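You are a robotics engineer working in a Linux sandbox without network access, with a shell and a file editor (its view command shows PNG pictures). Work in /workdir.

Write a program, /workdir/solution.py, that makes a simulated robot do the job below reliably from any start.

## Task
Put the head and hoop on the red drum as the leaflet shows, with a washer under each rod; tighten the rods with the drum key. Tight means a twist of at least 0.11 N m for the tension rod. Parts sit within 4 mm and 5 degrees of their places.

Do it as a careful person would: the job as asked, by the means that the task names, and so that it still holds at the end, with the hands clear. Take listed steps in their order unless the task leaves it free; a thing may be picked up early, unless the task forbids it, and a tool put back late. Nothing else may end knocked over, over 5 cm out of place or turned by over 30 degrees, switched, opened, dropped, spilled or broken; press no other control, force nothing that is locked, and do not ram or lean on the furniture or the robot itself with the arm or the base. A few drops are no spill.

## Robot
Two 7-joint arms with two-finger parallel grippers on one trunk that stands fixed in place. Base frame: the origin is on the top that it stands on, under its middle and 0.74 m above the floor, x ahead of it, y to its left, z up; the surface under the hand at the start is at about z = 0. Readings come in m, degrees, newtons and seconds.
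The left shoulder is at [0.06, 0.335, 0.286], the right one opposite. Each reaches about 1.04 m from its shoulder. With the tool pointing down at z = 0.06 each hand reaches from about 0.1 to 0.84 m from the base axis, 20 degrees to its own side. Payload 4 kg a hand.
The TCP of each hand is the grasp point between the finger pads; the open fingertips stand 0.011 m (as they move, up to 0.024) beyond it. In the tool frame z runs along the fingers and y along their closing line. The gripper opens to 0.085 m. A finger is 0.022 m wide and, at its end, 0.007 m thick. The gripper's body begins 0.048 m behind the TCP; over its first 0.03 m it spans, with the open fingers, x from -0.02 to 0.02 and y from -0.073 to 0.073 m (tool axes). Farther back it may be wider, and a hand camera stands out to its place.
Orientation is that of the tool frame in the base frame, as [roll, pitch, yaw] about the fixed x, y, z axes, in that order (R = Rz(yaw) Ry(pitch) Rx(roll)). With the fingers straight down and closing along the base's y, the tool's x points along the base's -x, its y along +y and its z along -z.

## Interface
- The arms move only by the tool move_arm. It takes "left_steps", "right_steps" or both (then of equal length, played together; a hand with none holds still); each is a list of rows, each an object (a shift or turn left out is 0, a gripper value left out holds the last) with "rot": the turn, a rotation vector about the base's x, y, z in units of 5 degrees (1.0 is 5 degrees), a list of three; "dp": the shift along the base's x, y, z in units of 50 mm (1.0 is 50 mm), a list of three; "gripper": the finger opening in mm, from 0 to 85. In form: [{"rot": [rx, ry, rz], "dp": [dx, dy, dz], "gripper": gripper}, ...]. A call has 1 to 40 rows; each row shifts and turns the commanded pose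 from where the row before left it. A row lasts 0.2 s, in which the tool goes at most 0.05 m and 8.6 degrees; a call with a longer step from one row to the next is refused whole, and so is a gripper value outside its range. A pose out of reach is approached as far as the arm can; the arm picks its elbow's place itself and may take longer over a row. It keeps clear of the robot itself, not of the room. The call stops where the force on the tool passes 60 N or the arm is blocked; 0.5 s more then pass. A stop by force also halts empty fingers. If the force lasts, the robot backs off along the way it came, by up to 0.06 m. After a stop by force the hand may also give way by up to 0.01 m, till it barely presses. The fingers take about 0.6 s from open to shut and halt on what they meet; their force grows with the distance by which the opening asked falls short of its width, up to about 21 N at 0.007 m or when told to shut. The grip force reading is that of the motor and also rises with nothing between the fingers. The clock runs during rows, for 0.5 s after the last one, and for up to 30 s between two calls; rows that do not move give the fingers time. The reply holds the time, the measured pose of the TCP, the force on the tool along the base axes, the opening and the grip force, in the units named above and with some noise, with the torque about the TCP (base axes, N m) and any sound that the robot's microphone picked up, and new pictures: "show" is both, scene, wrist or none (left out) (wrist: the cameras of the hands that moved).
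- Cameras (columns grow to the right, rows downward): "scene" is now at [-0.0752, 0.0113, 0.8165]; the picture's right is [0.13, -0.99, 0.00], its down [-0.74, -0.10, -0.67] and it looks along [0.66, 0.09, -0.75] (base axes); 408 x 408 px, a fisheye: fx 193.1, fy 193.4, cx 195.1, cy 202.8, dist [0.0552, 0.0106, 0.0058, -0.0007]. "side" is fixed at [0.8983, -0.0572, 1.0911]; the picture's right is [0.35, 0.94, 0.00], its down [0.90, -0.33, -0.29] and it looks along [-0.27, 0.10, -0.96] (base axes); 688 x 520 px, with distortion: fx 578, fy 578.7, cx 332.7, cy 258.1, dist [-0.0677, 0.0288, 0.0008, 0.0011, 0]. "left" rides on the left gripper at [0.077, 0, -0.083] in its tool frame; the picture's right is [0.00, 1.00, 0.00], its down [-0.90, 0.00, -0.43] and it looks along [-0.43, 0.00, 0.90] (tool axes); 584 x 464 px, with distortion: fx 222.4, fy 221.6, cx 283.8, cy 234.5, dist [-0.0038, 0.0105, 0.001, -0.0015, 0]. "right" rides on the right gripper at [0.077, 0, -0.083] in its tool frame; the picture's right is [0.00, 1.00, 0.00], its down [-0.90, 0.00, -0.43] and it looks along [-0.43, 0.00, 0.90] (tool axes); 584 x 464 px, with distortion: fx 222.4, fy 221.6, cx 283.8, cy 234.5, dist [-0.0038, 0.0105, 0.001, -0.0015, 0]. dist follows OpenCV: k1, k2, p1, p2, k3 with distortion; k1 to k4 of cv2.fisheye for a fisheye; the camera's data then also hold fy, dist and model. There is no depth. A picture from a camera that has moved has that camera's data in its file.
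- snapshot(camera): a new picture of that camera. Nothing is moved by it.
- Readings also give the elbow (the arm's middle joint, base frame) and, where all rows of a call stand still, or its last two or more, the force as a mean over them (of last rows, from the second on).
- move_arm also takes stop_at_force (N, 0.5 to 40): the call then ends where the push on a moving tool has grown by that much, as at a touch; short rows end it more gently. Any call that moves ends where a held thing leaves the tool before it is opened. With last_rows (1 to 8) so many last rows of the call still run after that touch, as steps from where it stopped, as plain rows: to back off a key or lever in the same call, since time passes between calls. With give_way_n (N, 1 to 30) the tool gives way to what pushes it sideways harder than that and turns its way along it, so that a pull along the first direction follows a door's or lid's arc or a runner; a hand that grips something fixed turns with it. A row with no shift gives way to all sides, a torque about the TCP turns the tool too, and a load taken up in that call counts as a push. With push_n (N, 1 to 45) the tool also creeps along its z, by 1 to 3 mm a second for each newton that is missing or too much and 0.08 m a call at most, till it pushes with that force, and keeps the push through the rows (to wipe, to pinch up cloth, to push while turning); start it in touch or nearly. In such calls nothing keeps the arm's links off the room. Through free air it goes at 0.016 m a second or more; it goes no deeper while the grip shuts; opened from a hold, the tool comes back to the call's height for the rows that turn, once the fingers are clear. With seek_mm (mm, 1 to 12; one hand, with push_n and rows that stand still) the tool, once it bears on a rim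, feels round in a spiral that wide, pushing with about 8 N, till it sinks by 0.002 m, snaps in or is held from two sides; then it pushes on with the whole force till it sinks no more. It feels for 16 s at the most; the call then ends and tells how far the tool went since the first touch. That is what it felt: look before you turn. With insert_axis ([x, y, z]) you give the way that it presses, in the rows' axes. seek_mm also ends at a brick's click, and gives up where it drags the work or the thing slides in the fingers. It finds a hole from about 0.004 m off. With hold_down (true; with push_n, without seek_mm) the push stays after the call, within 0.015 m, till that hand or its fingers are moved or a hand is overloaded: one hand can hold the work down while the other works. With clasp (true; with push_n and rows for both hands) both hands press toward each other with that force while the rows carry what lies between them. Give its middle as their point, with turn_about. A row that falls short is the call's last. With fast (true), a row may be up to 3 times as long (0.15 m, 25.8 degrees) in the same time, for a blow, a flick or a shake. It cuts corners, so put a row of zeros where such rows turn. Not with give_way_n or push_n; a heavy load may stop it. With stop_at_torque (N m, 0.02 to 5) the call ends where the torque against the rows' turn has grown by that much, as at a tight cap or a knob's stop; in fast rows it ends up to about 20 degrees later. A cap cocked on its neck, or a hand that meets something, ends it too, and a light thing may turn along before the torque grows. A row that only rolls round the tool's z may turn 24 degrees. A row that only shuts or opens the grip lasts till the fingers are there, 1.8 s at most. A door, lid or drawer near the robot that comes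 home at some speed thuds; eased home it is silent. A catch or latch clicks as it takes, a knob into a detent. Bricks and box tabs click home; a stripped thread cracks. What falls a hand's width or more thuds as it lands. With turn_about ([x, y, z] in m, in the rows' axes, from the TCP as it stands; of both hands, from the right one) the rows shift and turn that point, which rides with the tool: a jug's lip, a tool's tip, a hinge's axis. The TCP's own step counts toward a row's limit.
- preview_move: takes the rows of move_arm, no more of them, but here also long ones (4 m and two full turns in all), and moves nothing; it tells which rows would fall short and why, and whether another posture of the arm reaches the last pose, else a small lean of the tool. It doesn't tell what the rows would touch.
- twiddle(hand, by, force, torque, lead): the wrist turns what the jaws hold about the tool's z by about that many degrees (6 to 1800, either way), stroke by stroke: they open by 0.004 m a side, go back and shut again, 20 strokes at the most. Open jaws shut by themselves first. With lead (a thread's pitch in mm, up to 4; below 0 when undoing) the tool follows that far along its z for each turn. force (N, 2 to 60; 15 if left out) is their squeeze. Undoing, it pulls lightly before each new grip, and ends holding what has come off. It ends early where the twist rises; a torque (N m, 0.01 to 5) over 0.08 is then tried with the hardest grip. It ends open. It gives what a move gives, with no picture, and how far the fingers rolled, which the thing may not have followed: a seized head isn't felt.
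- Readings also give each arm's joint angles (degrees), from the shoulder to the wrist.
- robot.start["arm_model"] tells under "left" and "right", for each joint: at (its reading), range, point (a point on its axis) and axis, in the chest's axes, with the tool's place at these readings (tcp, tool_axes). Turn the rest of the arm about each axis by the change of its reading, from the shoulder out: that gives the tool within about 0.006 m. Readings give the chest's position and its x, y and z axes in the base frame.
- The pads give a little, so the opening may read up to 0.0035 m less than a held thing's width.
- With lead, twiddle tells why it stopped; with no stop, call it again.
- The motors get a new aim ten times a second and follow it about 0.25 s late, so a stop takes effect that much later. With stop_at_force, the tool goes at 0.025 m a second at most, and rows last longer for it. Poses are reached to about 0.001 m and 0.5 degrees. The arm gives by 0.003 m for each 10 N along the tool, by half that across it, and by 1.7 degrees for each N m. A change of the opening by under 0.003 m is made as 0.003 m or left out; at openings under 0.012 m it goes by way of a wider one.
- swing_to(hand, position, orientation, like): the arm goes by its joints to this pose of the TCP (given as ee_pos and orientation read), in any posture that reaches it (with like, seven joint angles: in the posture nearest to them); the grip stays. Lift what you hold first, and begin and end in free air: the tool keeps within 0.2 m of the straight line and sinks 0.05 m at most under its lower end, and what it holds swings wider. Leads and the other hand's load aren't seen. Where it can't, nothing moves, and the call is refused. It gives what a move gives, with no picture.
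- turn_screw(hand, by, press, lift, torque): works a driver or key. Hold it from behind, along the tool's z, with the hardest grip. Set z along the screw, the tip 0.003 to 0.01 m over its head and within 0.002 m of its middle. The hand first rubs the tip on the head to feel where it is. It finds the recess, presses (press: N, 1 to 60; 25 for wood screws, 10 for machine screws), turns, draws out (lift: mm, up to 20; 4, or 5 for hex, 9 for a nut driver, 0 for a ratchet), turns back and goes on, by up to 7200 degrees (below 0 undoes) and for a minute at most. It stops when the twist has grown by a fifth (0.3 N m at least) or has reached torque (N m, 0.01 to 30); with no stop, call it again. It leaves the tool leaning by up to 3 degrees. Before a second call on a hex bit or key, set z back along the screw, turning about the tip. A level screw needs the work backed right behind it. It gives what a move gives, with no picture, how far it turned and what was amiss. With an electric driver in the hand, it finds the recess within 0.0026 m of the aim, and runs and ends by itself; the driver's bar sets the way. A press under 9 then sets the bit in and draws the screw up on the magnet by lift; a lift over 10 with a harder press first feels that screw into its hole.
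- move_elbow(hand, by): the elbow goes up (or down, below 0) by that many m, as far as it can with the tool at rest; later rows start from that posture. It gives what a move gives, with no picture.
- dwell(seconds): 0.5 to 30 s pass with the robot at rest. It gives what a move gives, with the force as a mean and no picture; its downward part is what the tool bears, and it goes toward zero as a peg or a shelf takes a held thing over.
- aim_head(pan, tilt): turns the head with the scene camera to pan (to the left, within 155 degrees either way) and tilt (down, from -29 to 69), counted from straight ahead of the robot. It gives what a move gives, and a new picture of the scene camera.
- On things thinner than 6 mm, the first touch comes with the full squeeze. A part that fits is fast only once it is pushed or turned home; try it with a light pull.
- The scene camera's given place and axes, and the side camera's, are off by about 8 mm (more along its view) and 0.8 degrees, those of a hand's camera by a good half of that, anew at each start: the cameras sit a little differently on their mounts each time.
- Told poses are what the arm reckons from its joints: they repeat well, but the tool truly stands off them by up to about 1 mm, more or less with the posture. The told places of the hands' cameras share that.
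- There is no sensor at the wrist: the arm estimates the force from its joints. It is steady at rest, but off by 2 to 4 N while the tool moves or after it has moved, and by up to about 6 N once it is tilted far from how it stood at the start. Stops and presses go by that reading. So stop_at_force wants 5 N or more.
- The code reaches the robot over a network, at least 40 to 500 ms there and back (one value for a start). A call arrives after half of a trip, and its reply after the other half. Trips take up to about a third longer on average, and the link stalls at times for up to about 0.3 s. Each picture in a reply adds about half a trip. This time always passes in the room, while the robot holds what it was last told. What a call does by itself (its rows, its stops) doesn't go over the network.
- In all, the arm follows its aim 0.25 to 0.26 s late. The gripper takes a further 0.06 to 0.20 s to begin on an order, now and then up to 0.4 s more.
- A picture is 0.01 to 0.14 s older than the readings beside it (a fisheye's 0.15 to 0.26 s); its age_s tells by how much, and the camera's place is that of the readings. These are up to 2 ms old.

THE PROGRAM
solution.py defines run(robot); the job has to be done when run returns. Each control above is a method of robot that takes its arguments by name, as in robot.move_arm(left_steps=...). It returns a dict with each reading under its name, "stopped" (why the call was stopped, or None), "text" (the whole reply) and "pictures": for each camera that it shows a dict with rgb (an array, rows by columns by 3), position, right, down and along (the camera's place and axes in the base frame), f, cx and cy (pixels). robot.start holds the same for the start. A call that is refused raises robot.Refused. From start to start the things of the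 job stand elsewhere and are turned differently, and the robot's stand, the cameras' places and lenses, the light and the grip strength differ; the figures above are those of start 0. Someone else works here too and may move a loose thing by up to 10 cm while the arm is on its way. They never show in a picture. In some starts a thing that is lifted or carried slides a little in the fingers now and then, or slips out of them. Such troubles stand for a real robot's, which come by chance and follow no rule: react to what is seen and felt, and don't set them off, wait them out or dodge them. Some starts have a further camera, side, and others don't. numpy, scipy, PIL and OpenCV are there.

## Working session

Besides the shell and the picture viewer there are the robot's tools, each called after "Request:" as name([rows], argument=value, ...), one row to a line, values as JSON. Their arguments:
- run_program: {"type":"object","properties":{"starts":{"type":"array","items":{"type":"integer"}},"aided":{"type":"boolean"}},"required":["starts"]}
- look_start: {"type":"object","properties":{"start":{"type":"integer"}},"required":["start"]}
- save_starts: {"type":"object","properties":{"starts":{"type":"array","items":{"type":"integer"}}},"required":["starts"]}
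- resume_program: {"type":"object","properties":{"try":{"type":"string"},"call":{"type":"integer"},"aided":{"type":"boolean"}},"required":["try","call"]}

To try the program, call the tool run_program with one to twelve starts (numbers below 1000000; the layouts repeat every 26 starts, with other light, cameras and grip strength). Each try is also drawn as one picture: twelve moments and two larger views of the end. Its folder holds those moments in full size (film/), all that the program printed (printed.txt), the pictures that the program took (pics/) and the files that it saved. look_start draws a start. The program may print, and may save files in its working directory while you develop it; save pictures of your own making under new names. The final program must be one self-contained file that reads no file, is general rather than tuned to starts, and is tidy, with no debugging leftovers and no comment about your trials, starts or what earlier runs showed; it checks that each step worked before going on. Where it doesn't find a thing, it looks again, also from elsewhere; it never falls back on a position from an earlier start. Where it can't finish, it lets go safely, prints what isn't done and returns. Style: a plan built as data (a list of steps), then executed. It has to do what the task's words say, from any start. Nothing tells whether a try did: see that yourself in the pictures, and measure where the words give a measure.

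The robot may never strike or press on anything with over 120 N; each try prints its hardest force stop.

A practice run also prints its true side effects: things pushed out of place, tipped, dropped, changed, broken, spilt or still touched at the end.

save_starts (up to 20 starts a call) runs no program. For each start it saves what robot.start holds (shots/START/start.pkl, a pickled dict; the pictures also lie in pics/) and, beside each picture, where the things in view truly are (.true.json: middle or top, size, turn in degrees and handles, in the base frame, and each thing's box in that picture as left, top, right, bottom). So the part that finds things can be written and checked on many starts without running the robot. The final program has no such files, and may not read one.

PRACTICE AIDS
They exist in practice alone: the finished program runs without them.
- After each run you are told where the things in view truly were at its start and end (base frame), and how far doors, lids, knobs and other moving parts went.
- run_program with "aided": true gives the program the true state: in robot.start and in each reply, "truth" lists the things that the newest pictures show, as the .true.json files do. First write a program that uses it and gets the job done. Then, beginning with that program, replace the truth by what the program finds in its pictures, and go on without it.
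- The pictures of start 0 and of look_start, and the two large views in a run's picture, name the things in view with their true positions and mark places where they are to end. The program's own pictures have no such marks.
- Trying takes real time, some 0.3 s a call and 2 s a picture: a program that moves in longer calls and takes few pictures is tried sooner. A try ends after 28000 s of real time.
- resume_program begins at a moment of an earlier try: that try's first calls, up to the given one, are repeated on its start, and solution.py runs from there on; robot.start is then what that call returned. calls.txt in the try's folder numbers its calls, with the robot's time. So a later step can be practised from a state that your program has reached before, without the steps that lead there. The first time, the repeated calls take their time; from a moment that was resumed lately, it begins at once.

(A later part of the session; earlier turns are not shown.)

```bash
cd /workdir; cat shots/4/pics/000_side.true.json; echo; cat > truth.py <<'E'
import json,glob,pickle,os
def things(s):
    T=[]
    for f in sorted(glob.glob(f'shots/{s}/pics/*.true.json')):
        for t in json.load(open(f))['things']:
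            if 'centre' not in t: continue
            if not any(t['name']==u['name'] and t['centre']==u['centre'] for u in T): T.append(t)
    return T
if __name__=='__main__':
  for s in range(26):
    st=pickle.load(open(f'shots/{s}/start.pkl','rb'))
    print('---',s,len(st['pictures']),st['left_ee_pos'],st['right_ee_pos'],st['chest position'])
    T=things(s)
    for n in sorted(set(t['name'] for t in T)):
        L=sorted([t for t in T if t['name']==n],key=lambda t:t['centre'][1])
        print('  ',n,L[0].get('size'),L[0].get('foot_top_z'),[(*t['centre'][:2],t.get('yaw')) for t in (L if len(L)==1 else [L[0],L[-1]])],len(L))
E
python3 truth.py | tail -n +33
```

```text
{"time_s": 0.0, "things": [{"name": "drum shell", "centre": [0.458, -0.027, 0.05], "size": [0.198, 0.198, 0.1], "yaw": -130.0, "tilt": 0, "foot_top_z": [0.0, 0.1], "box": [252, 131, 387, 264]}, {"name": "drum head", "centre": [0.51, -0.295, 0.069], "size": [0.216, 0.216, 0.018], "yaw": 90.0, "tilt": 0, "foot_top_z": [0.06, 0.078], "box": [122, 162, 236, 273]}, {"name": "drum hoop", "centre": [0.539, 0.334, 0.015], "size": [0.224, 0.224, 0.03], "yaw": -98.0, "tilt": 0, "foot_top_z": [0.0, 0.03], "box": [444, 192, 561, 306]}, {"name": "sleeved washer", "centre": [0.644, -0.17, 0.033], "size": [0.014, 0.014, 0.011], "yaw": 90.0, "tilt": 0, "foot_top_z": [0.027, 0.038], "box": [237, 286, 246, 295]}, {"name": "sleeved washer", "centre": [0.644, -0.132, 0.033], "size": [0.014, 0.014, 0.011], "yaw": 90.0, "tilt": 0, "foot_top_z": [0.027, 0.038], "box": [257, 287, 265, 296]}, {"name": "sleeved washer", "centre": [0.644, -0.094, 0.033], "size": [0.014, 0.014, 0.011], "yaw": 90.0, "tilt": 0, "foot_top_z": [0.027, 0.038], "box": [276, 288, 285, 297]}, {"name": "sleeved washer", "centre": [0.644, -0.056, 0.033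], "size": [0.014, 0.014, 0.011], "yaw": 90.0, "tilt": 0, "foot_top_z": [0.027, 0.038], "box": [297, 288, 305, 297]}, {"name": "tension rod", "centre": [0.644, -0.018, 0.03], "size": [0.011, 0.011, 0.06], "yaw": 90.0, "tilt": 0, "foot_top_z": [0.0, 0.06], "box": [317, 289, 323, 295]}, {"name": "tension rod", "centre": [0.644, 0.02, 0.03], "size": [0.011, 0.011, 0.06], "yaw": 90.0, "tilt": 0, "foot_top_z": [0.0, 0.06], "box": [338, 290, 344, 296]}, {"name": "tension rod", "centre": [0.644, 0.058, 0.03], "size": [0.011, 0.011, 0.06], "yaw": 90.0, "tilt": 0, "foot_top_z": [0.0, 0.06], "box": [358, 291, 364, 297]}, {"name": "tension rod", "centre": [0.644, 0.096, 0.03], "size": [0.011, 0.011, 0.06], "yaw": 90.0, "tilt": 0, "foot_top_z": [0.0, 0.06], "box": [379, 291, 385, 297]}, {"name": "drum key", "centre": [0.644, 0.145, 0.05], "size": [0.046, 0.012, 0.04], "yaw": -180.0, "tilt": 0, "foot_top_z": [0.03, 0.07], "box": [404, 281, 411, 307]}, {"name": "leaflet", "centre": [0.188, 0.048, 0.133], "size": [0.42, 0.193, 0.265], "yaw": 85.0, "tilt": 0, "foot_top_z": [0.0, 0.265], "box": [249, -15, 486, 135]}]}
   yellow patch lead None None [(0.415, 0.532, None)] 1
   yellow patch plug [0.015, 0.015, 0.072] [0.0, 0.015] [(0.276, 0.508, -90.0), (0.276, 0.556, -90.0)] 2
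--- 4 4 [0.4128, 0.2025, 0.331] [0.4337, -0.1532, 0.3174] [0.0, 0.0001, 0.2859]
   drum head [0.216, 0.216, 0.018] [0.06, 0.078] [(0.51, -0.295, 90.0)] 1
   drum hoop [0.224, 0.224, 0.03] [0.0, 0.03] [(0.539, 0.334, -98.0)] 1
   drum key [0.046, 0.012, 0.04] [0.03, 0.07] [(0.644, 0.145, -180.0)] 1
   drum shell [0.198, 0.198, 0.1] [0.0, 0.1] [(0.458, -0.027, -130.0)] 1
   leaflet [0.42, 0.193, 0.265] [0.0, 0.265] [(0.188, 0.048, 85.0)] 1
   sleeved washer [0.014, 0.014, 0.011] [0.027, 0.038] [(0.644, -0.17, 90.0), (0.644, -0.056, 90.0)] 4
   tension rod [0.011, 0.011, 0.06] [0.0, 0.06] [(0.644, -0.018, 90.0), (0.644, 0.096, 90.0)] 4
--- 5 4 [0.4235, 0.1791, 0.2849] [0.436, -0.1452, 0.3021] [0.0003, 0.0001, 0.2858]
   drum head [0.216, 0.216, 0.018] [0.06, 0.078] [(0.56, -0.295, 90.0)] 1
   drum hoop [0.224, 0.224, 0.03] [0.0, 0.03] [(0.487, 0.29, 176.0)] 1
   drum key [0.046, 0.012, 0.04] [0.03, 0.07] [(0.694, 0.145, -180.0)] 1
   drum shell [0.198, 0.198, 0.1] [0.0, 0.1] [(0.534, -0.065, -87.0)] 1
   leaflet [0.42, 0.193, 0.265] [0.0, 0.265] [(0.26, -0.121, 99.0)] 1
   sleeved washer [0.014, 0.014, 0.011] [0.027, 0.038] [(0.694, -0.17, 90.0), (0.694, -0.056, 90.0)] 4
   tension rod [0.011, 0.011, 0.06] [0.0, 0.06] [(0.694, -0.018, 90.0), (0.694, 0.096, 90.0)] 4
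--- 6 4 [0.3926, 0.2397, 0.3428] [0.4417, -0.127, 0.3285] [-0.0001, -0.0, 0.2858]
   drum head [0.216, 0.216, 0.018] [0.06, 0.078] [(0.56, -0.295, 90.0)] 1
   drum hoop [0.224, 0.224, 0.03] [0.0, 0.03] [(0.547, 0.34, -26.0)] 1
   drum key [0.046, 0.012, 0.04] [0.03, 0.07] [(0.694, 0.145, -180.0)] 1
   drum shell [0.198, 0.198, 0.1] [0.0, 0.1] [(0.485, 0.038, -109.0)] 1
   leaflet [0.42, 0.193, 0.265] [0.0, 0.265] [(0.241, -0.033, 88.0)] 1
   sleeved washer [0.014, 0.014, 0.011] [0.027, 0.038] [(0.694, -0.17, 90.0), (0.694, -0.056, 90.0)] 4
   tension rod [0.011, 0.011, 0.06] [0.0, 0.06] [(0.694, -0.018, 90.0), (0.694, 0.096, 90.0)] 4
   yellow patch lead None None [(0.415, 0.532, None)] 1
   yellow patch plug [0.015, 0.015, 0.072] [0.0, 0.015] [(0.276, 0.508, -90.0)] 1
--- 7 4 [0.4315, 0.1594, 0.3102] [0.4213, -0.184, 0.3608] [0.0, -0.0001, 0.286]
   drum head [0.216, 0.216, 0.018] [0.06, 0.078] [(0.56, -0.295, 90.0)] 1
   drum hoop [0.224, 0.224, 0.03] [0.0, 0.03] [(0.508, 0.228, -2.0)] 1
   drum key [0.046, 0.012, 0.04] [0.03, 0.07] [(0.694, 0.145, -180.0)] 1
   drum shell [0.198, 0.198, 0.1] [0.0, 0.1] [(0.504, -0.034, -89.0)] 1
   leaflet [0.42, 0.193, 0.265] [0.0, 0.265] [(0.241, -0.052, 96.0)] 1
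   sleeved washer [0.014, 0.014, 0.011] [0.027, 0.038] [(0.694, -0.17, 90.0), (0.694, -0.056, 90.0)] 4
   tension rod [0.011, 0.011, 0.06] [0.0, 0.06] [(0.694, -0.018, 90.0), (0.694, 0.096, 90.0)] 4
--- 8 4 [0.4239, 0.1793, 0.3199] [0.4995, -0.2142, 0.2812] [-0.0, -0.0, 0.2858]
   drum head [0.216, 0.216, 0.018] [0.06, 0.078] [(0.56, -0.295, 90.0)] 1
   drum hoop [0.224, 0.224, 0.03] [0.0, 0.03] [(0.569, 0.328, -83.0)] 1
   drum key [0.046, 0.012, 0.04] [0.03, 0.07] [(0.694, 0.145, -180.0)] 1
   drum shell [0.198, 0.198, 0.1] [0.0, 0.1] [(0.509, 0.024, -14.0)] 1
   leaflet [0.42, 0.193, 0.265] [0.0, 0.265] [(0.241, -0.016, 97.0)] 1
   sleeved washer [0.014, 0.014, 0.011] [0.027, 0.038] [(0.694, -0.17, 90.0), (0.694, -0.056, 90.0)] 4
   tension rod [0.011, 0.011, 0.06] [0.0, 0.06] [(0.694, -0.018, 90.0), (0.694, 0.096, 90.0)] 4
--- 9 4 [0.4923, 0.2302, 0.2846] [0.436, -0.1471, 0.3144] [-0.0, 0.0, 0.2857]
   drum head [0.216, 0.216, 0.018] [0.06, 0.078] [(0.56, -0.295, 90.0)] 1
   drum hoop [0.224, 0.224, 0.03] [0.0, 0.03] [(0.522, 0.266, -86.0)] 1
   drum key [0.046, 0.012, 0.04] [0.03, 0.07] [(0.694, 0.145, -180.0)] 1
   drum shell [0.198, 0.198, 0.1] [0.0, 0.1] [(0.505, -0.049, -173.0)] 1
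   leaflet [0.42, 0.193, 0.265] [0.0, 0.265] [(0.195, 0.001, 84.0)] 1
   sleeved washer [0.014, 0.014, 0.011] [0.027, 0.038] [(0.694, -0.17, 90.0), (0.694, -0.056, 90.0)] 4
   tension rod [0.011, 0.011, 0.06] [0.0, 0.06] [(0.694, -0.018, 90.0), (0.694, 0.096, 90.0)] 4
   yellow patch lead None None [(0.415, 0.532, None)] 1
   yellow patch plug [0.015, 0.015, 0.072] [0.0, 0.015] [(0.276, 0.508, -90.0)] 1
--- 10 4 [0.3959, 0.2338, 0.2859] [0.4413, -0.1289, 0.3199] [0.0001, 0.0001, 0.2858]
   drum head [0.216, 0.216, 0.018] [0.06, 0.078] [(0.56, -0.295, 90.0)] 1
   drum hoop [0.224, 0.224, 0.03] [0.0, 0.03] [(0.554, 0.332, -139.0)] 1
   drum key [0.046, 0.012, 0.04] [0.03, 0.07] [(0.694, 0.145, -180.0)] 1
   drum shell [0.198, 0.198, 0.1] [0.0, 0.1] [(0.506, -0.01, -132.0)] 1
   leaflet [0.42, 0.193, 0.265] [0.0, 0.265] [(0.215, 0.039, 82.0)] 1
   sleeved washer [0.014, 0.014, 0.011] [0.027, 0.038] [(0.695, -0.17, 92.0), (0.694, -0.056, 90.0)] 4
   tension rod [0.011, 0.011, 0.06] [0.0, 0.06] [(0.694, -0.018, 90.0), (0.694, 0.096, 90.0)] 4
   yellow patch lead None None [(0.415, 0.532, None)] 1
   yellow patch plug [0.015, 0.015, 0.072] [0.0, 0.015] [(0.276, 0.508, -90.0), (0.276, 0.556, -90.0)] 2
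--- 11 4 [0.3973, 0.2305, 0.2997] [0.4356, -0.1442, 0.2813] [0.0001, 0.0001, 0.2858]
   drum head [0.216, 0.216, 0.018] [0.06, 0.078] [(0.56, -0.295, 90.0)] 1
   drum hoop [0.224, 0.224, 0.03] [0.0, 0.03] [(0.5, 0.294, 18.0)] 1
   drum key [0.046, 0.012, 0.04] [0.03, 0.07] [(0.694, 0.145, -180.0)] 1
   drum shell [0.198, 0.198, 0.1] [0.0, 0.1] [(0.506, -0.027, -25.0)] 1
   leaflet [0.42, 0.193, 0.265] [0.0, 0.265] [(0.205, -0.015, 98.0)] 1
   sleeved washer [0.014, 0.014, 0.011] [0.027, 0.038] [(0.694, -0.17, 90.0), (0.694, -0.056, 90.0)] 4
   tension rod [0.011, 0.011, 0.06] [0.0, 0.06] [(0.694, -0.018, 90.0), (0.694, 0.096, 90.0)] 4
   yellow patch lead None None [(0.415, 0.532, None)] 1
   yellow patch plug [0.015, 0.015, 0.072] [0.0, 0.015] [(0.276, 0.508, -90.0)] 1
--- 12 4 [0.3411, 0.1587, 0.3703] [0.4248, -0.1765, 0.2946] [0.0001, 0.0, 0.2857]
   drum head [0.216, 0.216, 0.018] [0.06, 0.078] [(0.56, -0.295, 90.0)] 1
   drum hoop [0.224, 0.224, 0.03] [0.0, 0.03] [(0.525, 0.253, -172.0)] 1
   drum shell [0.198, 0.198, 0.1] [0.0, 0.1] [(0.516, -0.043, 109.0)] 1
   leaflet [0.42, 0.193, 0.265] [0.0, 0.265] [(0.207, -0.041, 95.0)] 1
   sleeved washer [0.014, 0.014, 0.011] [0.027, 0.038] [(0.694, -0.17, 90.0), (0.694, -0.056, 90.0)] 4
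   tension rod [0.011, 0.011, 0.06] [0.0, 0.06] [(0.694, -0.018, 90.0), (0.694, 0.096, 90.0)] 4
--- 13 4 [0.4778, 0.2588, 0.3087] [0.4327, -0.1549, 0.2976] [0.0002, 0.0, 0.2859]
   drum head [0.216, 0.216, 0.018] [0.06, 0.078] [(0.56, -0.295, 90.0)] 1
   drum hoop [0.224, 0.224, 0.03] [0.0, 0.03] [(0.521, 0.366, -173.0)] 1
   drum key [0.046, 0.012, 0.04] [0.03, 0.07] [(0.694, 0.145, -180.0)] 1
   drum shell [0.198, 0.198, 0.1] [0.0, 0.1] [(0.502, -0.019, 83.0)] 1
   leaflet [0.42, 0.193, 0.265] [0.0, 0.265] [(0.227, -0.021, 81.0)] 1
   sleeved washer [0.014, 0.014, 0.011] [0.027, 0.038] [(0.694, -0.17, 90.0), (0.694, -0.056, 90.0)] 4
   tension rod [0.011, 0.011, 0.06] [0.0, 0.06] [(0.694, -0.018, 90.0), (0.694, 0.096, 90.0)] 4
   yellow patch lead None None [(0.415, 0.532, None)] 1
   yellow patch plug [0.015, 0.015, 0.072] [0.0, 0.015] [(0.276, 0.508, -90.0)] 1
--- 14 4 [0.3904, 0.2442, 0.3616] [0.442, -0.1273, 0.3153] [-0.0001, -0.0001, 0.2858]
   drum head [0.216, 0.216, 0.018] [0.06, 0.078] [(0.56, -0.295, 90.0)] 1
   drum hoop [0.224, 0.224, 0.03] [0.0, 0.03] [(0.559, 0.332, 176.0)] 1
   drum key [0.046, 0.012, 0.04] [0.03, 0.07] [(0.694, 0.145, -180.0)] 1
   drum shell [0.198, 0.198, 0.1] [0.0, 0.1] [(0.502, 0.027, 63.0)] 1
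   leaflet [0.42, 0.193, 0.265] [0.0, 0.265] [(0.227, -0.042, 92.0)] 1
   sleeved washer [0.014, 0.014, 0.011] [0.027, 0.038] [(0.694, -0.17, 90.0), (0.694, -0.056, 90.0)] 4
   tension rod [0.011, 0.011, 0.06] [0.0, 0.06] [(0.694, -0.018, 90.0), (0.694, 0.096, 90.0)] 4
--- 15 4 [0.3911, 0.2418, 0.3279] [0.424, -0.1781, 0.3587] [-0.0002, 0.0002, 0.2858]
   drum head [0.216, 0.216, 0.018] [0.06, 0.078] [(0.56, -0.295, 90.0)] 1
   drum hoop [0.224, 0.224, 0.03] [0.0, 0.03] [(0.618, 0.333, -15.0)] 1
   drum key [0.046, 0.012, 0.04] [0.03, 0.07] [(0.694, 0.145, -180.0)] 1
   drum shell [0.198, 0.198, 0.1] [0.0, 0.1] [(0.518, 0.046, 63.0)] 1
   leaflet [0.42, 0.193, 0.265] [0.0, 0.265] [(0.244, -0.056, 82.0)] 1
   sleeved washer [0.014, 0.014, 0.011] [0.027, 0.038] [(0.694, -0.17, 90.0), (0.694, -0.056, 90.0)] 4
   tension rod [0.011, 0.011, 0.06] [0.0, 0.06] [(0.694, -0.018, 90.0), (0.694, 0.096, 90.0)] 3
   yellow patch lead None None [(0.415, 0.532, None)] 1
   yellow patch plug [0.015, 0.015, 0.072] [0.0, 0.015] [(0.276, 0.508, -90.0)] 1
--- 16 4 [0.3879, 0.246, 0.3173] [0.4382, -0.1396, 0.3013] [0.0001, -0.0001, 0.2859]
   drum head [0.216, 0.216, 0.018] [0.06, 0.078] [(0.56, -0.295, 90.0)] 1
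   drum hoop [0.224, 0.224, 0.03] [0.0, 0.03] [(0.494, 0.31, -13.0)] 1
   drum key [0.046, 0.012, 0.04] [0.03, 0.07] [(0.694, 0.145, -180.0)] 1
   drum shell [0.198, 0.198, 0.1] [0.0, 0.1] [(0.522, 0.025, 104.0)] 1
   leaflet [0.42, 0.193, 0.265] [0.0, 0.265] [(0.216, 0.0, 83.0)] 1
   sleeved washer [0.014, 0.014, 0.011] [0.027, 0.038] [(0.694, -0.17, 90.0), (0.694, -0.056, 90.0)] 4
   tension rod [0.011, 0.011, 0.06] [0.0, 0.06] [(0.694, -0.018, 90.0), (0.694, 0.096, 90.0)] 4
   yellow patch lead None None [(0.415, 0.532, None)] 1
   yellow patch plug [0.015, 0.015, 0.072] [0.0, 0.015] [(0.276, 0.508, -90.0), (0.276, 0.556, -90.0)] 2
--- 17 4 [0.4147, 0.198, 0.3527] [0.441, -0.1288, 0.3161] [-0.0001, -0.0001, 0.2857]
   drum head [0.216, 0.216, 0.018] [0.06, 0.078] [(0.56, -0.295, 90.0)] 1
   drum hoop [0.224, 0.224, 0.03] [0.0, 0.03] [(0.517, 0.357, -5.0)] 1
   drum key [0.046, 0.012, 0.04] [0.03, 0.07] [(0.694, 0.145, -180.0)] 1
   drum shell [0.198, 0.198, 0.1] [0.0, 0.1] [(0.488, -0.042, 174.0)] 1
   leaflet [0.42, 0.193, 0.265] [0.0, 0.265] [(0.236, -0.01, 83.0)] 1
   sleeved washer [0.014, 0.014, 0.011] [0.027, 0.038] [(0.694, -0.17, 90.0), (0.694, -0.056, 90.0)] 4
   tension rod [0.011, 0.011, 0.06] [0.0, 0.06] [(0.694, -0.018, 90.0), (0.694, 0.096, 90.0)] 4
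--- 18 4 [0.4152, 0.1983, 0.3505] [0.4364, -0.1449, 0.2944] [0.0001, -0.0, 0.2859]
   drum head [0.216, 0.216, 0.018] [0.06, 0.078] [(0.56, -0.295, 90.0)] 1
   drum hoop [0.224, 0.224, 0.03] [0.0, 0.03] [(0.554, 0.322, -155.0)] 1
   drum key [0.046, 0.012, 0.04] [0.03, 0.07] [(0.694, 0.145, -180.0)] 1
   drum shell [0.198, 0.198, 0.1] [0.0, 0.1] [(0.524, -0.066, -178.0)] 1
   leaflet [0.42, 0.193, 0.265] [0.0, 0.265] [(0.221, -0.022, 102.0)] 1
   sleeved washer [0.014, 0.014, 0.011] [0.027, 0.038] [(0.694, -0.17, 90.0), (0.694, -0.056, 90.0)] 4
   tension rod [0.011, 0.011, 0.06] [0.0, 0.06] [(0.694, -0.018, 90.0), (0.694, 0.096, 90.0)] 4
--- 19 4 [0.4088, 0.211, 0.2826] [0.4357, -0.1469, 0.3253] [0.0002, 0.0001, 0.2857]
   drum head [0.216, 0.216, 0.018] [0.06, 0.078] [(0.56, -0.295, 90.0)] 1
   drum hoop [0.224, 0.224, 0.03] [0.0, 0.03] [(0.551, 0.362, 178.0)] 1
   drum key [0.046, 0.012, 0.04] [0.03, 0.07] [(0.694, 0.145, -180.0)] 1
   drum shell [0.198, 0.198, 0.1] [0.0, 0.1] [(0.522, 0.005, -165.0)] 1
   leaflet [0.42, 0.193, 0.265] [0.0, 0.265] [(0.211, 0.016, 95.0)] 1
   sleeved washer [0.014, 0.014, 0.011] [0.027, 0.038] [(0.694, -0.17, 90.0), (0.694, -0.056, 90.0)] 4
   tension rod [0.011, 0.011, 0.06] [0.0, 0.06] [(0.694, -0.018, 90.0), (0.694, 0.096, 90.0)] 4
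   yellow patch lead None None [(0.415, 0.532, None)] 1
   yellow patch plug [0.015, 0.015, 0.072] [0.0, 0.015] [(0.276, 0.508, -90.0)] 1
--- 20 4 [0.4221, 0.1821, 0.3227] [0.4438, -0.1189, 0.2916] [-0.0002, 0.0002, 0.2858]
   drum head [0.216, 0.216, 0.018] [0.06, 0.078] [(0.56, -0.295, 90.0)] 1
   drum hoop [0.224, 0.224, 0.03] [0.0, 0.03] [(0.463, 0.367, -93.0)] 1
   drum key [0.046, 0.012, 0.04] [0.03, 0.07] [(0.694, 0.145, -180.0)] 1
   drum shell [0.198, 0.198, 0.1] [0.0, 0.1] [(0.491, 0.075, 171.0)] 1
   leaflet [0.42, 0.193, 0.265] [0.0, 0.265] [(0.263, -0.073, 90.0)] 1
   sleeved washer [0.014, 0.014, 0.011] [0.027, 0.038] [(0.694, -0.17, 90.0), (0.694, -0.056, 90.0)] 4
   tension rod [0.011, 0.011, 0.06] [0.0, 0.06] [(0.694, -0.018, 90.0), (0.694, 0.096, 90.0)] 4
--- 21 4 [0.4082, 0.2105, 0.2991] [0.5005, -0.212, 0.2906] [-0.0001, 0.0001, 0.2858]
   drum head [0.216, 0.216, 0.018] [0.06, 0.078] [(0.56, -0.295, 90.0)] 1
   drum hoop [0.224, 0.224, 0.03] [0.0, 0.03] [(0.485, 0.352, 5.0)] 1
   drum key [0.046, 0.012, 0.04] [0.03, 0.07] [(0.694, 0.145, -180.0)] 1
   drum shell [0.198, 0.198, 0.1] [0.0, 0.1] [(0.524, 0.02, 90.0)] 1
   leaflet [0.42, 0.193, 0.265] [0.0, 0.265] [(0.233, -0.022, 90.0)] 1
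   sleeved washer [0.014, 0.014, 0.011] [0.027, 0.038] [(0.694, -0.17, 90.0), (0.694, -0.056, 90.0)] 4
   tension rod [0.011, 0.011, 0.06] [0.0, 0.06] [(0.694, 0.02, 90.0), (0.694, 0.096, 90.0)] 3
   yellow patch lead None None [(0.415, 0.532, None)] 1
   yellow patch plug [0.015, 0.015, 0.072] [0.0, 0.015] [(0.276, 0.508, -90.0)] 1
--- 22 4 [0.4194, 0.1898, 0.3097] [0.4447, -0.117, 0.2807] [-0.0002, 0.0002, 0.2857]
   drum head [0.216, 0.216, 0.018] [0.06, 0.078] [(0.56, -0.295, 90.0)] 1
   drum hoop [0.224, 0.224, 0.03] [0.0, 0.03] [(0.514, 0.329, -89.0)] 1
   drum key [0.046, 0.012, 0.04] [0.03, 0.07] [(0.694, 0.145, -180.0)] 1
   drum shell [0.198, 0.198, 0.1] [0.0, 0.1] [(0.513, 0.019, -66.0)] 1
   leaflet [0.42, 0.193, 0.265] [0.0, 0.265] [(0.243, -0.026, 94.0)] 1
   sleeved washer [0.014, 0.014, 0.011] [0.027, 0.038] [(0.694, -0.17, 90.0), (0.694, -0.056, 90.0)] 4
   tension rod [0.011, 0.011, 0.06] [0.0, 0.06] [(0.694, -0.018, 90.0), (0.694, 0.096, 90.0)] 4
--- 23 4 [0.3328, 0.175, 0.3857] [0.4455, -0.1137, 0.2837] [-0.0001, -0.0, 0.286]
   drum head [0.216, 0.216, 0.018] [0.06, 0.078] [(0.56, -0.295, 90.0)] 1
   drum hoop [0.224, 0.224, 0.03] [0.0, 0.03] [(0.59, 0.356, 173.0)] 1
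   drum key [0.046, 0.012, 0.04] [0.03, 0.07] [(0.694, 0.145, -180.0)] 1
   drum shell [0.198, 0.198, 0.1] [0.0, 0.1] [(0.504, 0.034, -155.0)] 1
   leaflet [0.42, 0.193, 0.265] [0.0, 0.265] [(0.203, -0.022, 85.0)] 1
   sleeved washer [0.014, 0.014, 0.011] [0.027, 0.038] [(0.694, -0.17, 90.0), (0.694, -0.056, 90.0)] 4
   tension rod [0.011, 0.011, 0.06] [0.0, 0.06] [(0.694, -0.018, 90.0), (0.694, 0.096, 90.0)] 4
--- 24 4 [0.4179, 0.1934, 0.371] [0.3548, -0.1251, 0.3673] [-0.0001, -0.0, 0.2857]
   drum head [0.216, 0.216, 0.018] [0.06, 0.078] [(0.51, -0.295, 90.0)] 1
   drum hoop [0.224, 0.224, 0.03] [0.0, 0.03] [(0.512, 0.316, 12.0)] 1
   drum key [0.046, 0.012, 0.04] [0.03, 0.07] [(0.644, 0.145, -180.0)] 1
   drum shell [0.198, 0.198, 0.1] [0.0, 0.1] [(0.459, 0.026, -141.0)] 1
   leaflet [0.42, 0.193, 0.265] [0.0, 0.265] [(0.177, 0.013, 86.0)] 1
   sleeved washer [0.014, 0.014, 0.011] [0.027, 0.038] [(0.644, -0.17, 90.0), (0.644, -0.056, 90.0)] 4
   tension rod [0.011, 0.011, 0.06] [0.0, 0.06] [(0.644, -0.018, 90.0), (0.644, 0.096, 90.0)] 4
--- 25 4 [0.4304, 0.1619, 0.3422] [0.4382, -0.1387, 0.3346] [0.0001, -0.0001, 0.2858]
   drum head [0.216, 0.216, 0.018] [0.06, 0.078] [(0.56, -0.295, 90.0)] 1
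   drum hoop [0.224, 0.224, 0.03] [0.0, 0.03] [(0.593, 0.308, -1.0)] 1
   drum key [0.046, 0.012, 0.04] [0.03, 0.07] [(0.694, 0.145, -180.0)] 1
   drum shell [0.198, 0.198, 0.1] [0.0, 0.1] [(0.54, -0.041, -85.0)] 1
   leaflet [0.42, 0.193, 0.265] [0.0, 0.265] [(0.284, 0.096, 80.0)] 1
   sleeved washer [0.014, 0.014, 0.011] [0.027, 0.038] [(0.694, -0.17, 90.0), (0.694, -0.056, 90.0)] 4
   tension rod [0.011, 0.011, 0.06] [0.0, 0.06] [(0.694, -0.018, 90.0), (0.694, 0.096, 90.0)] 4
```

```bash
cd /workdir; mkdir -p v; cat > mont.py <<'E'
import cv2,sys,numpy as np
def mont(ims,cols,out,scale=1):
    ims=[cv2.resize(i,None,fx=scale,fy=scale,interpolation=cv2.INTER_CUBIC if scale>1 else cv2.INTER_AREA) for i in ims]
    h=max(i.shape[0] for i in ims);w=max(i.shape[1] for i in ims)
    rows=(len(ims)+cols-1)//cols
    M=np.zeros((h*rows,w*cols,3),np.uint8)
    for k,i in enumerate(ims): M[k//cols*h:k//cols*h+i.shape[0],k%cols*w:k%cols*w+i.shape[1]]=i
    cv2.imwrite(out,M)
if __name__=='__main__':
    mont([cv2.imread(f) for f in sys.argv[4:]],int(sys.argv[2]),sys.argv[1],float(sys.argv[3]))
E
python3 mont.py v/a.png 3 0.9 shots/{1,2,3,4,5,6}/pics/000_side.png
python3 -c "
import cv2
i=cv2.imread('shots/0/pics/000_side.png')
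cv2.imwrite('v/b.png',cv2.resize(i[0:380,80:530],None,fx=3,fy=3,interpolation=cv2.INTER_CUBIC))"
```

```text
(no output)
```

View /workdir/v/a.png

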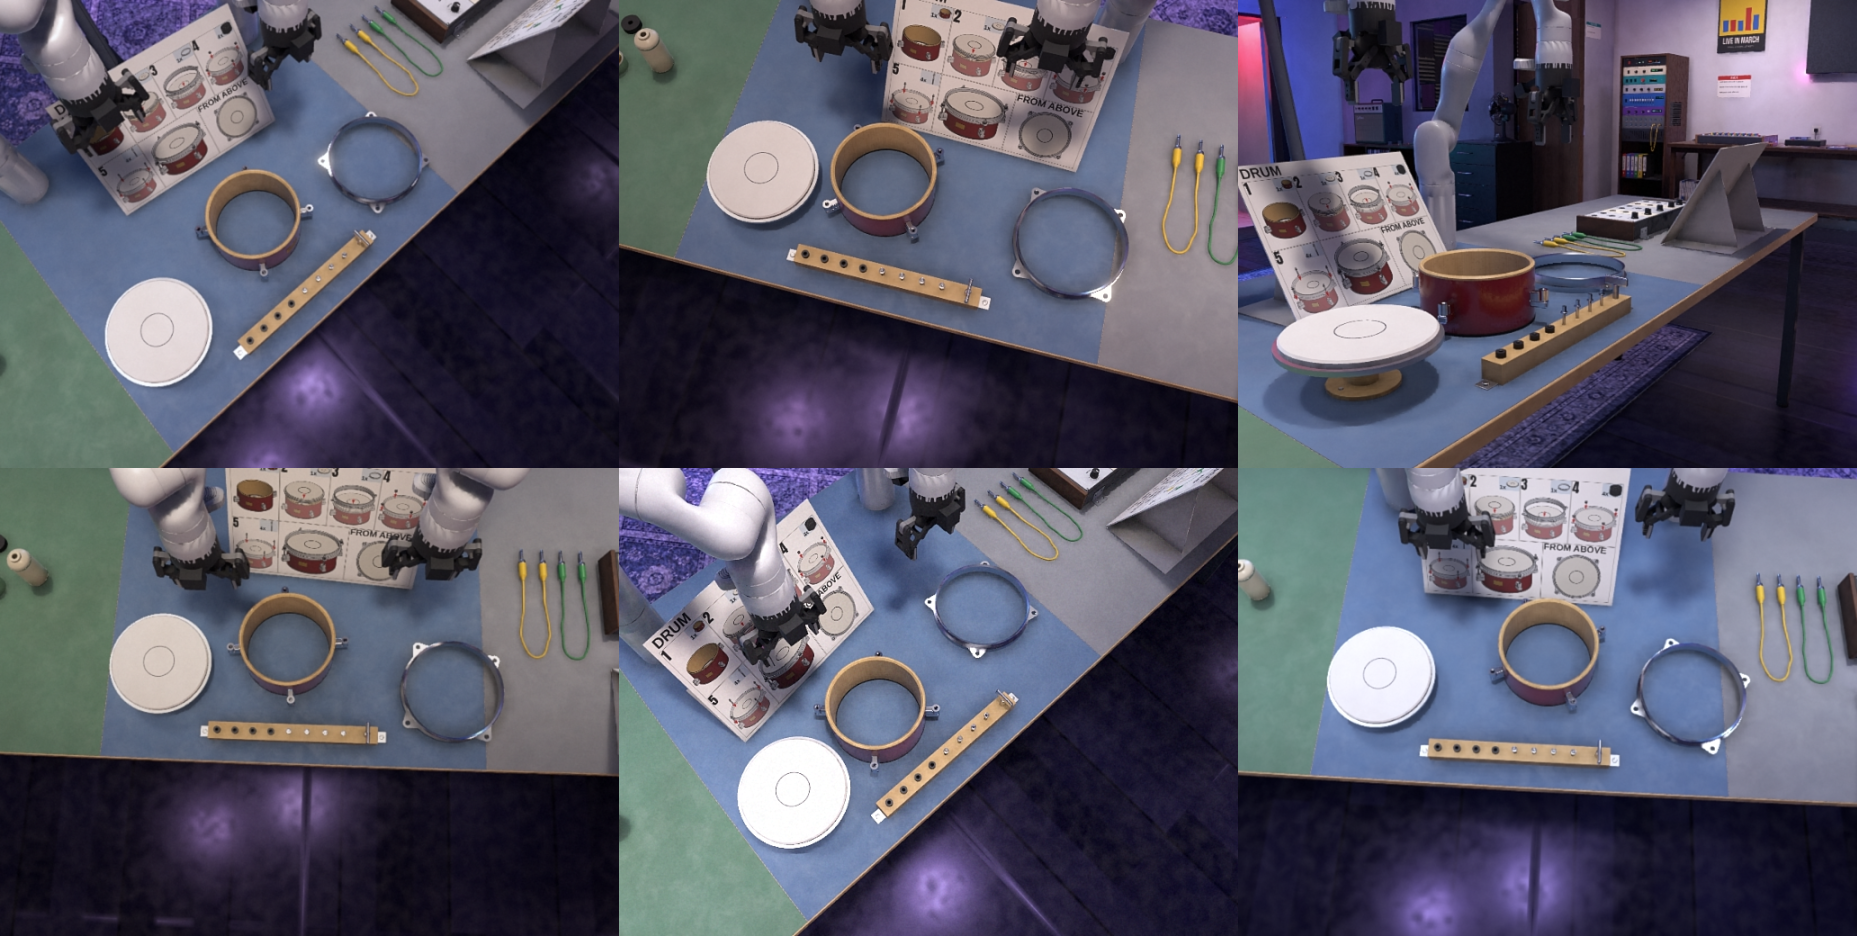

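View /workdir/v/b.png

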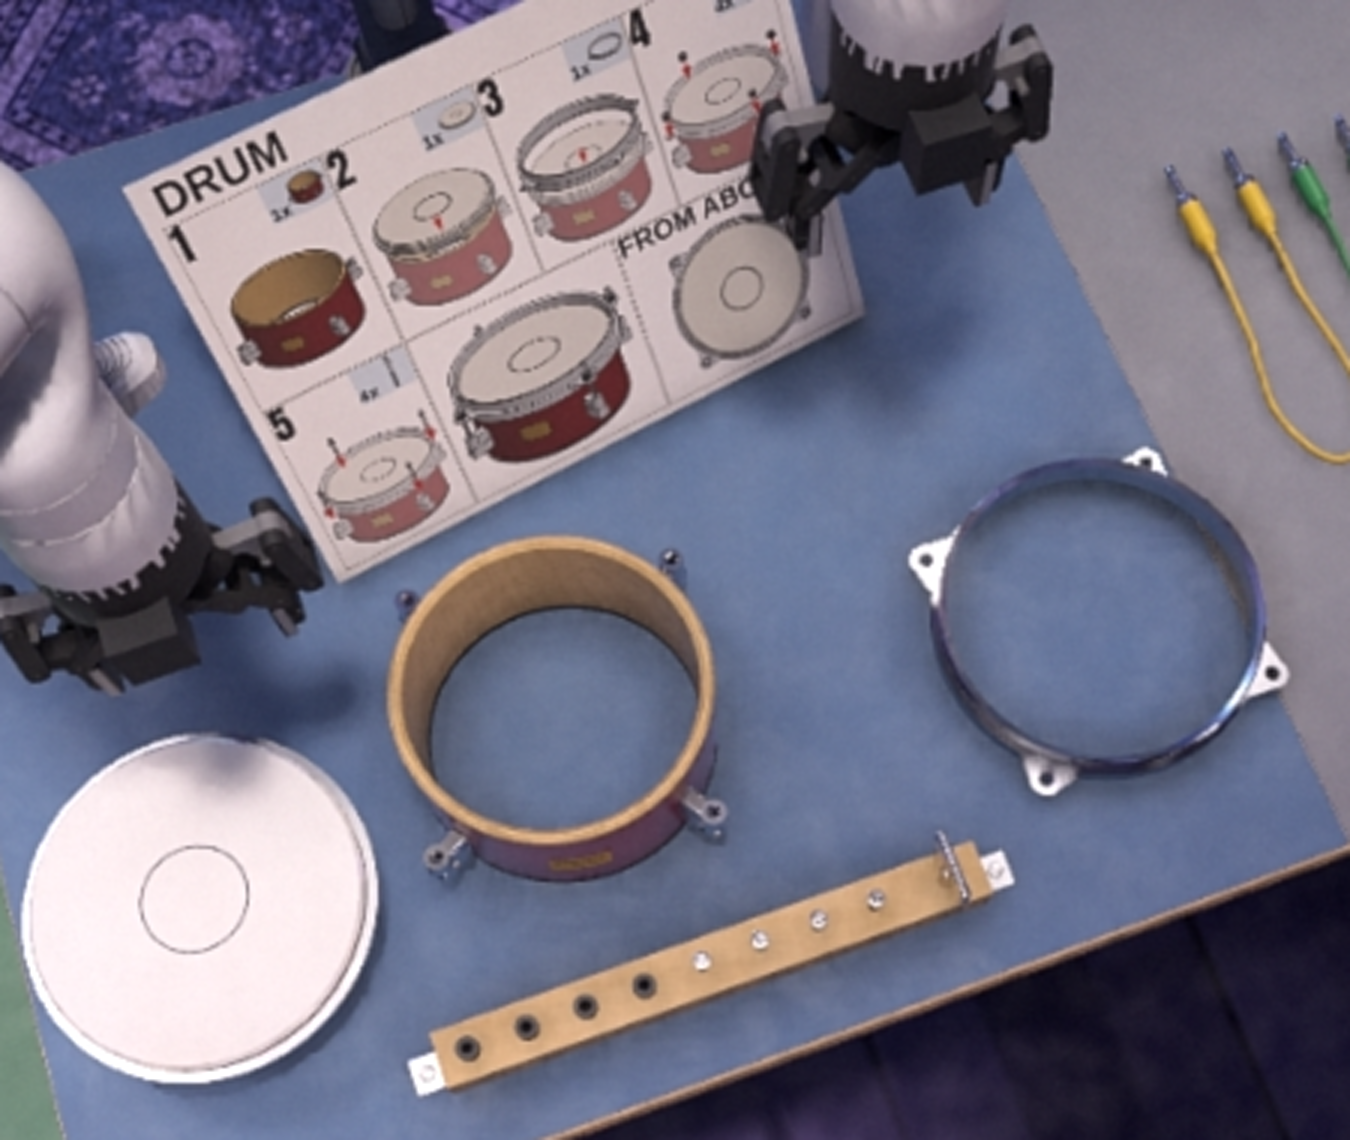

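```bash
cd /workdir; python3 mont.py v/a.png 5 0.55 shots/{7..25}/pics/000_side.png
python3 -c "
import cv2
i=cv2.imread('shots/3/pics/000_side.png')
cv2.imwrite('v/b.png',cv2.resize(i[160:470,0:470],None,fx=3.5,fy=3.5,interpolation=cv2.INTER_CUBIC))"
```

```text
(no output)
```

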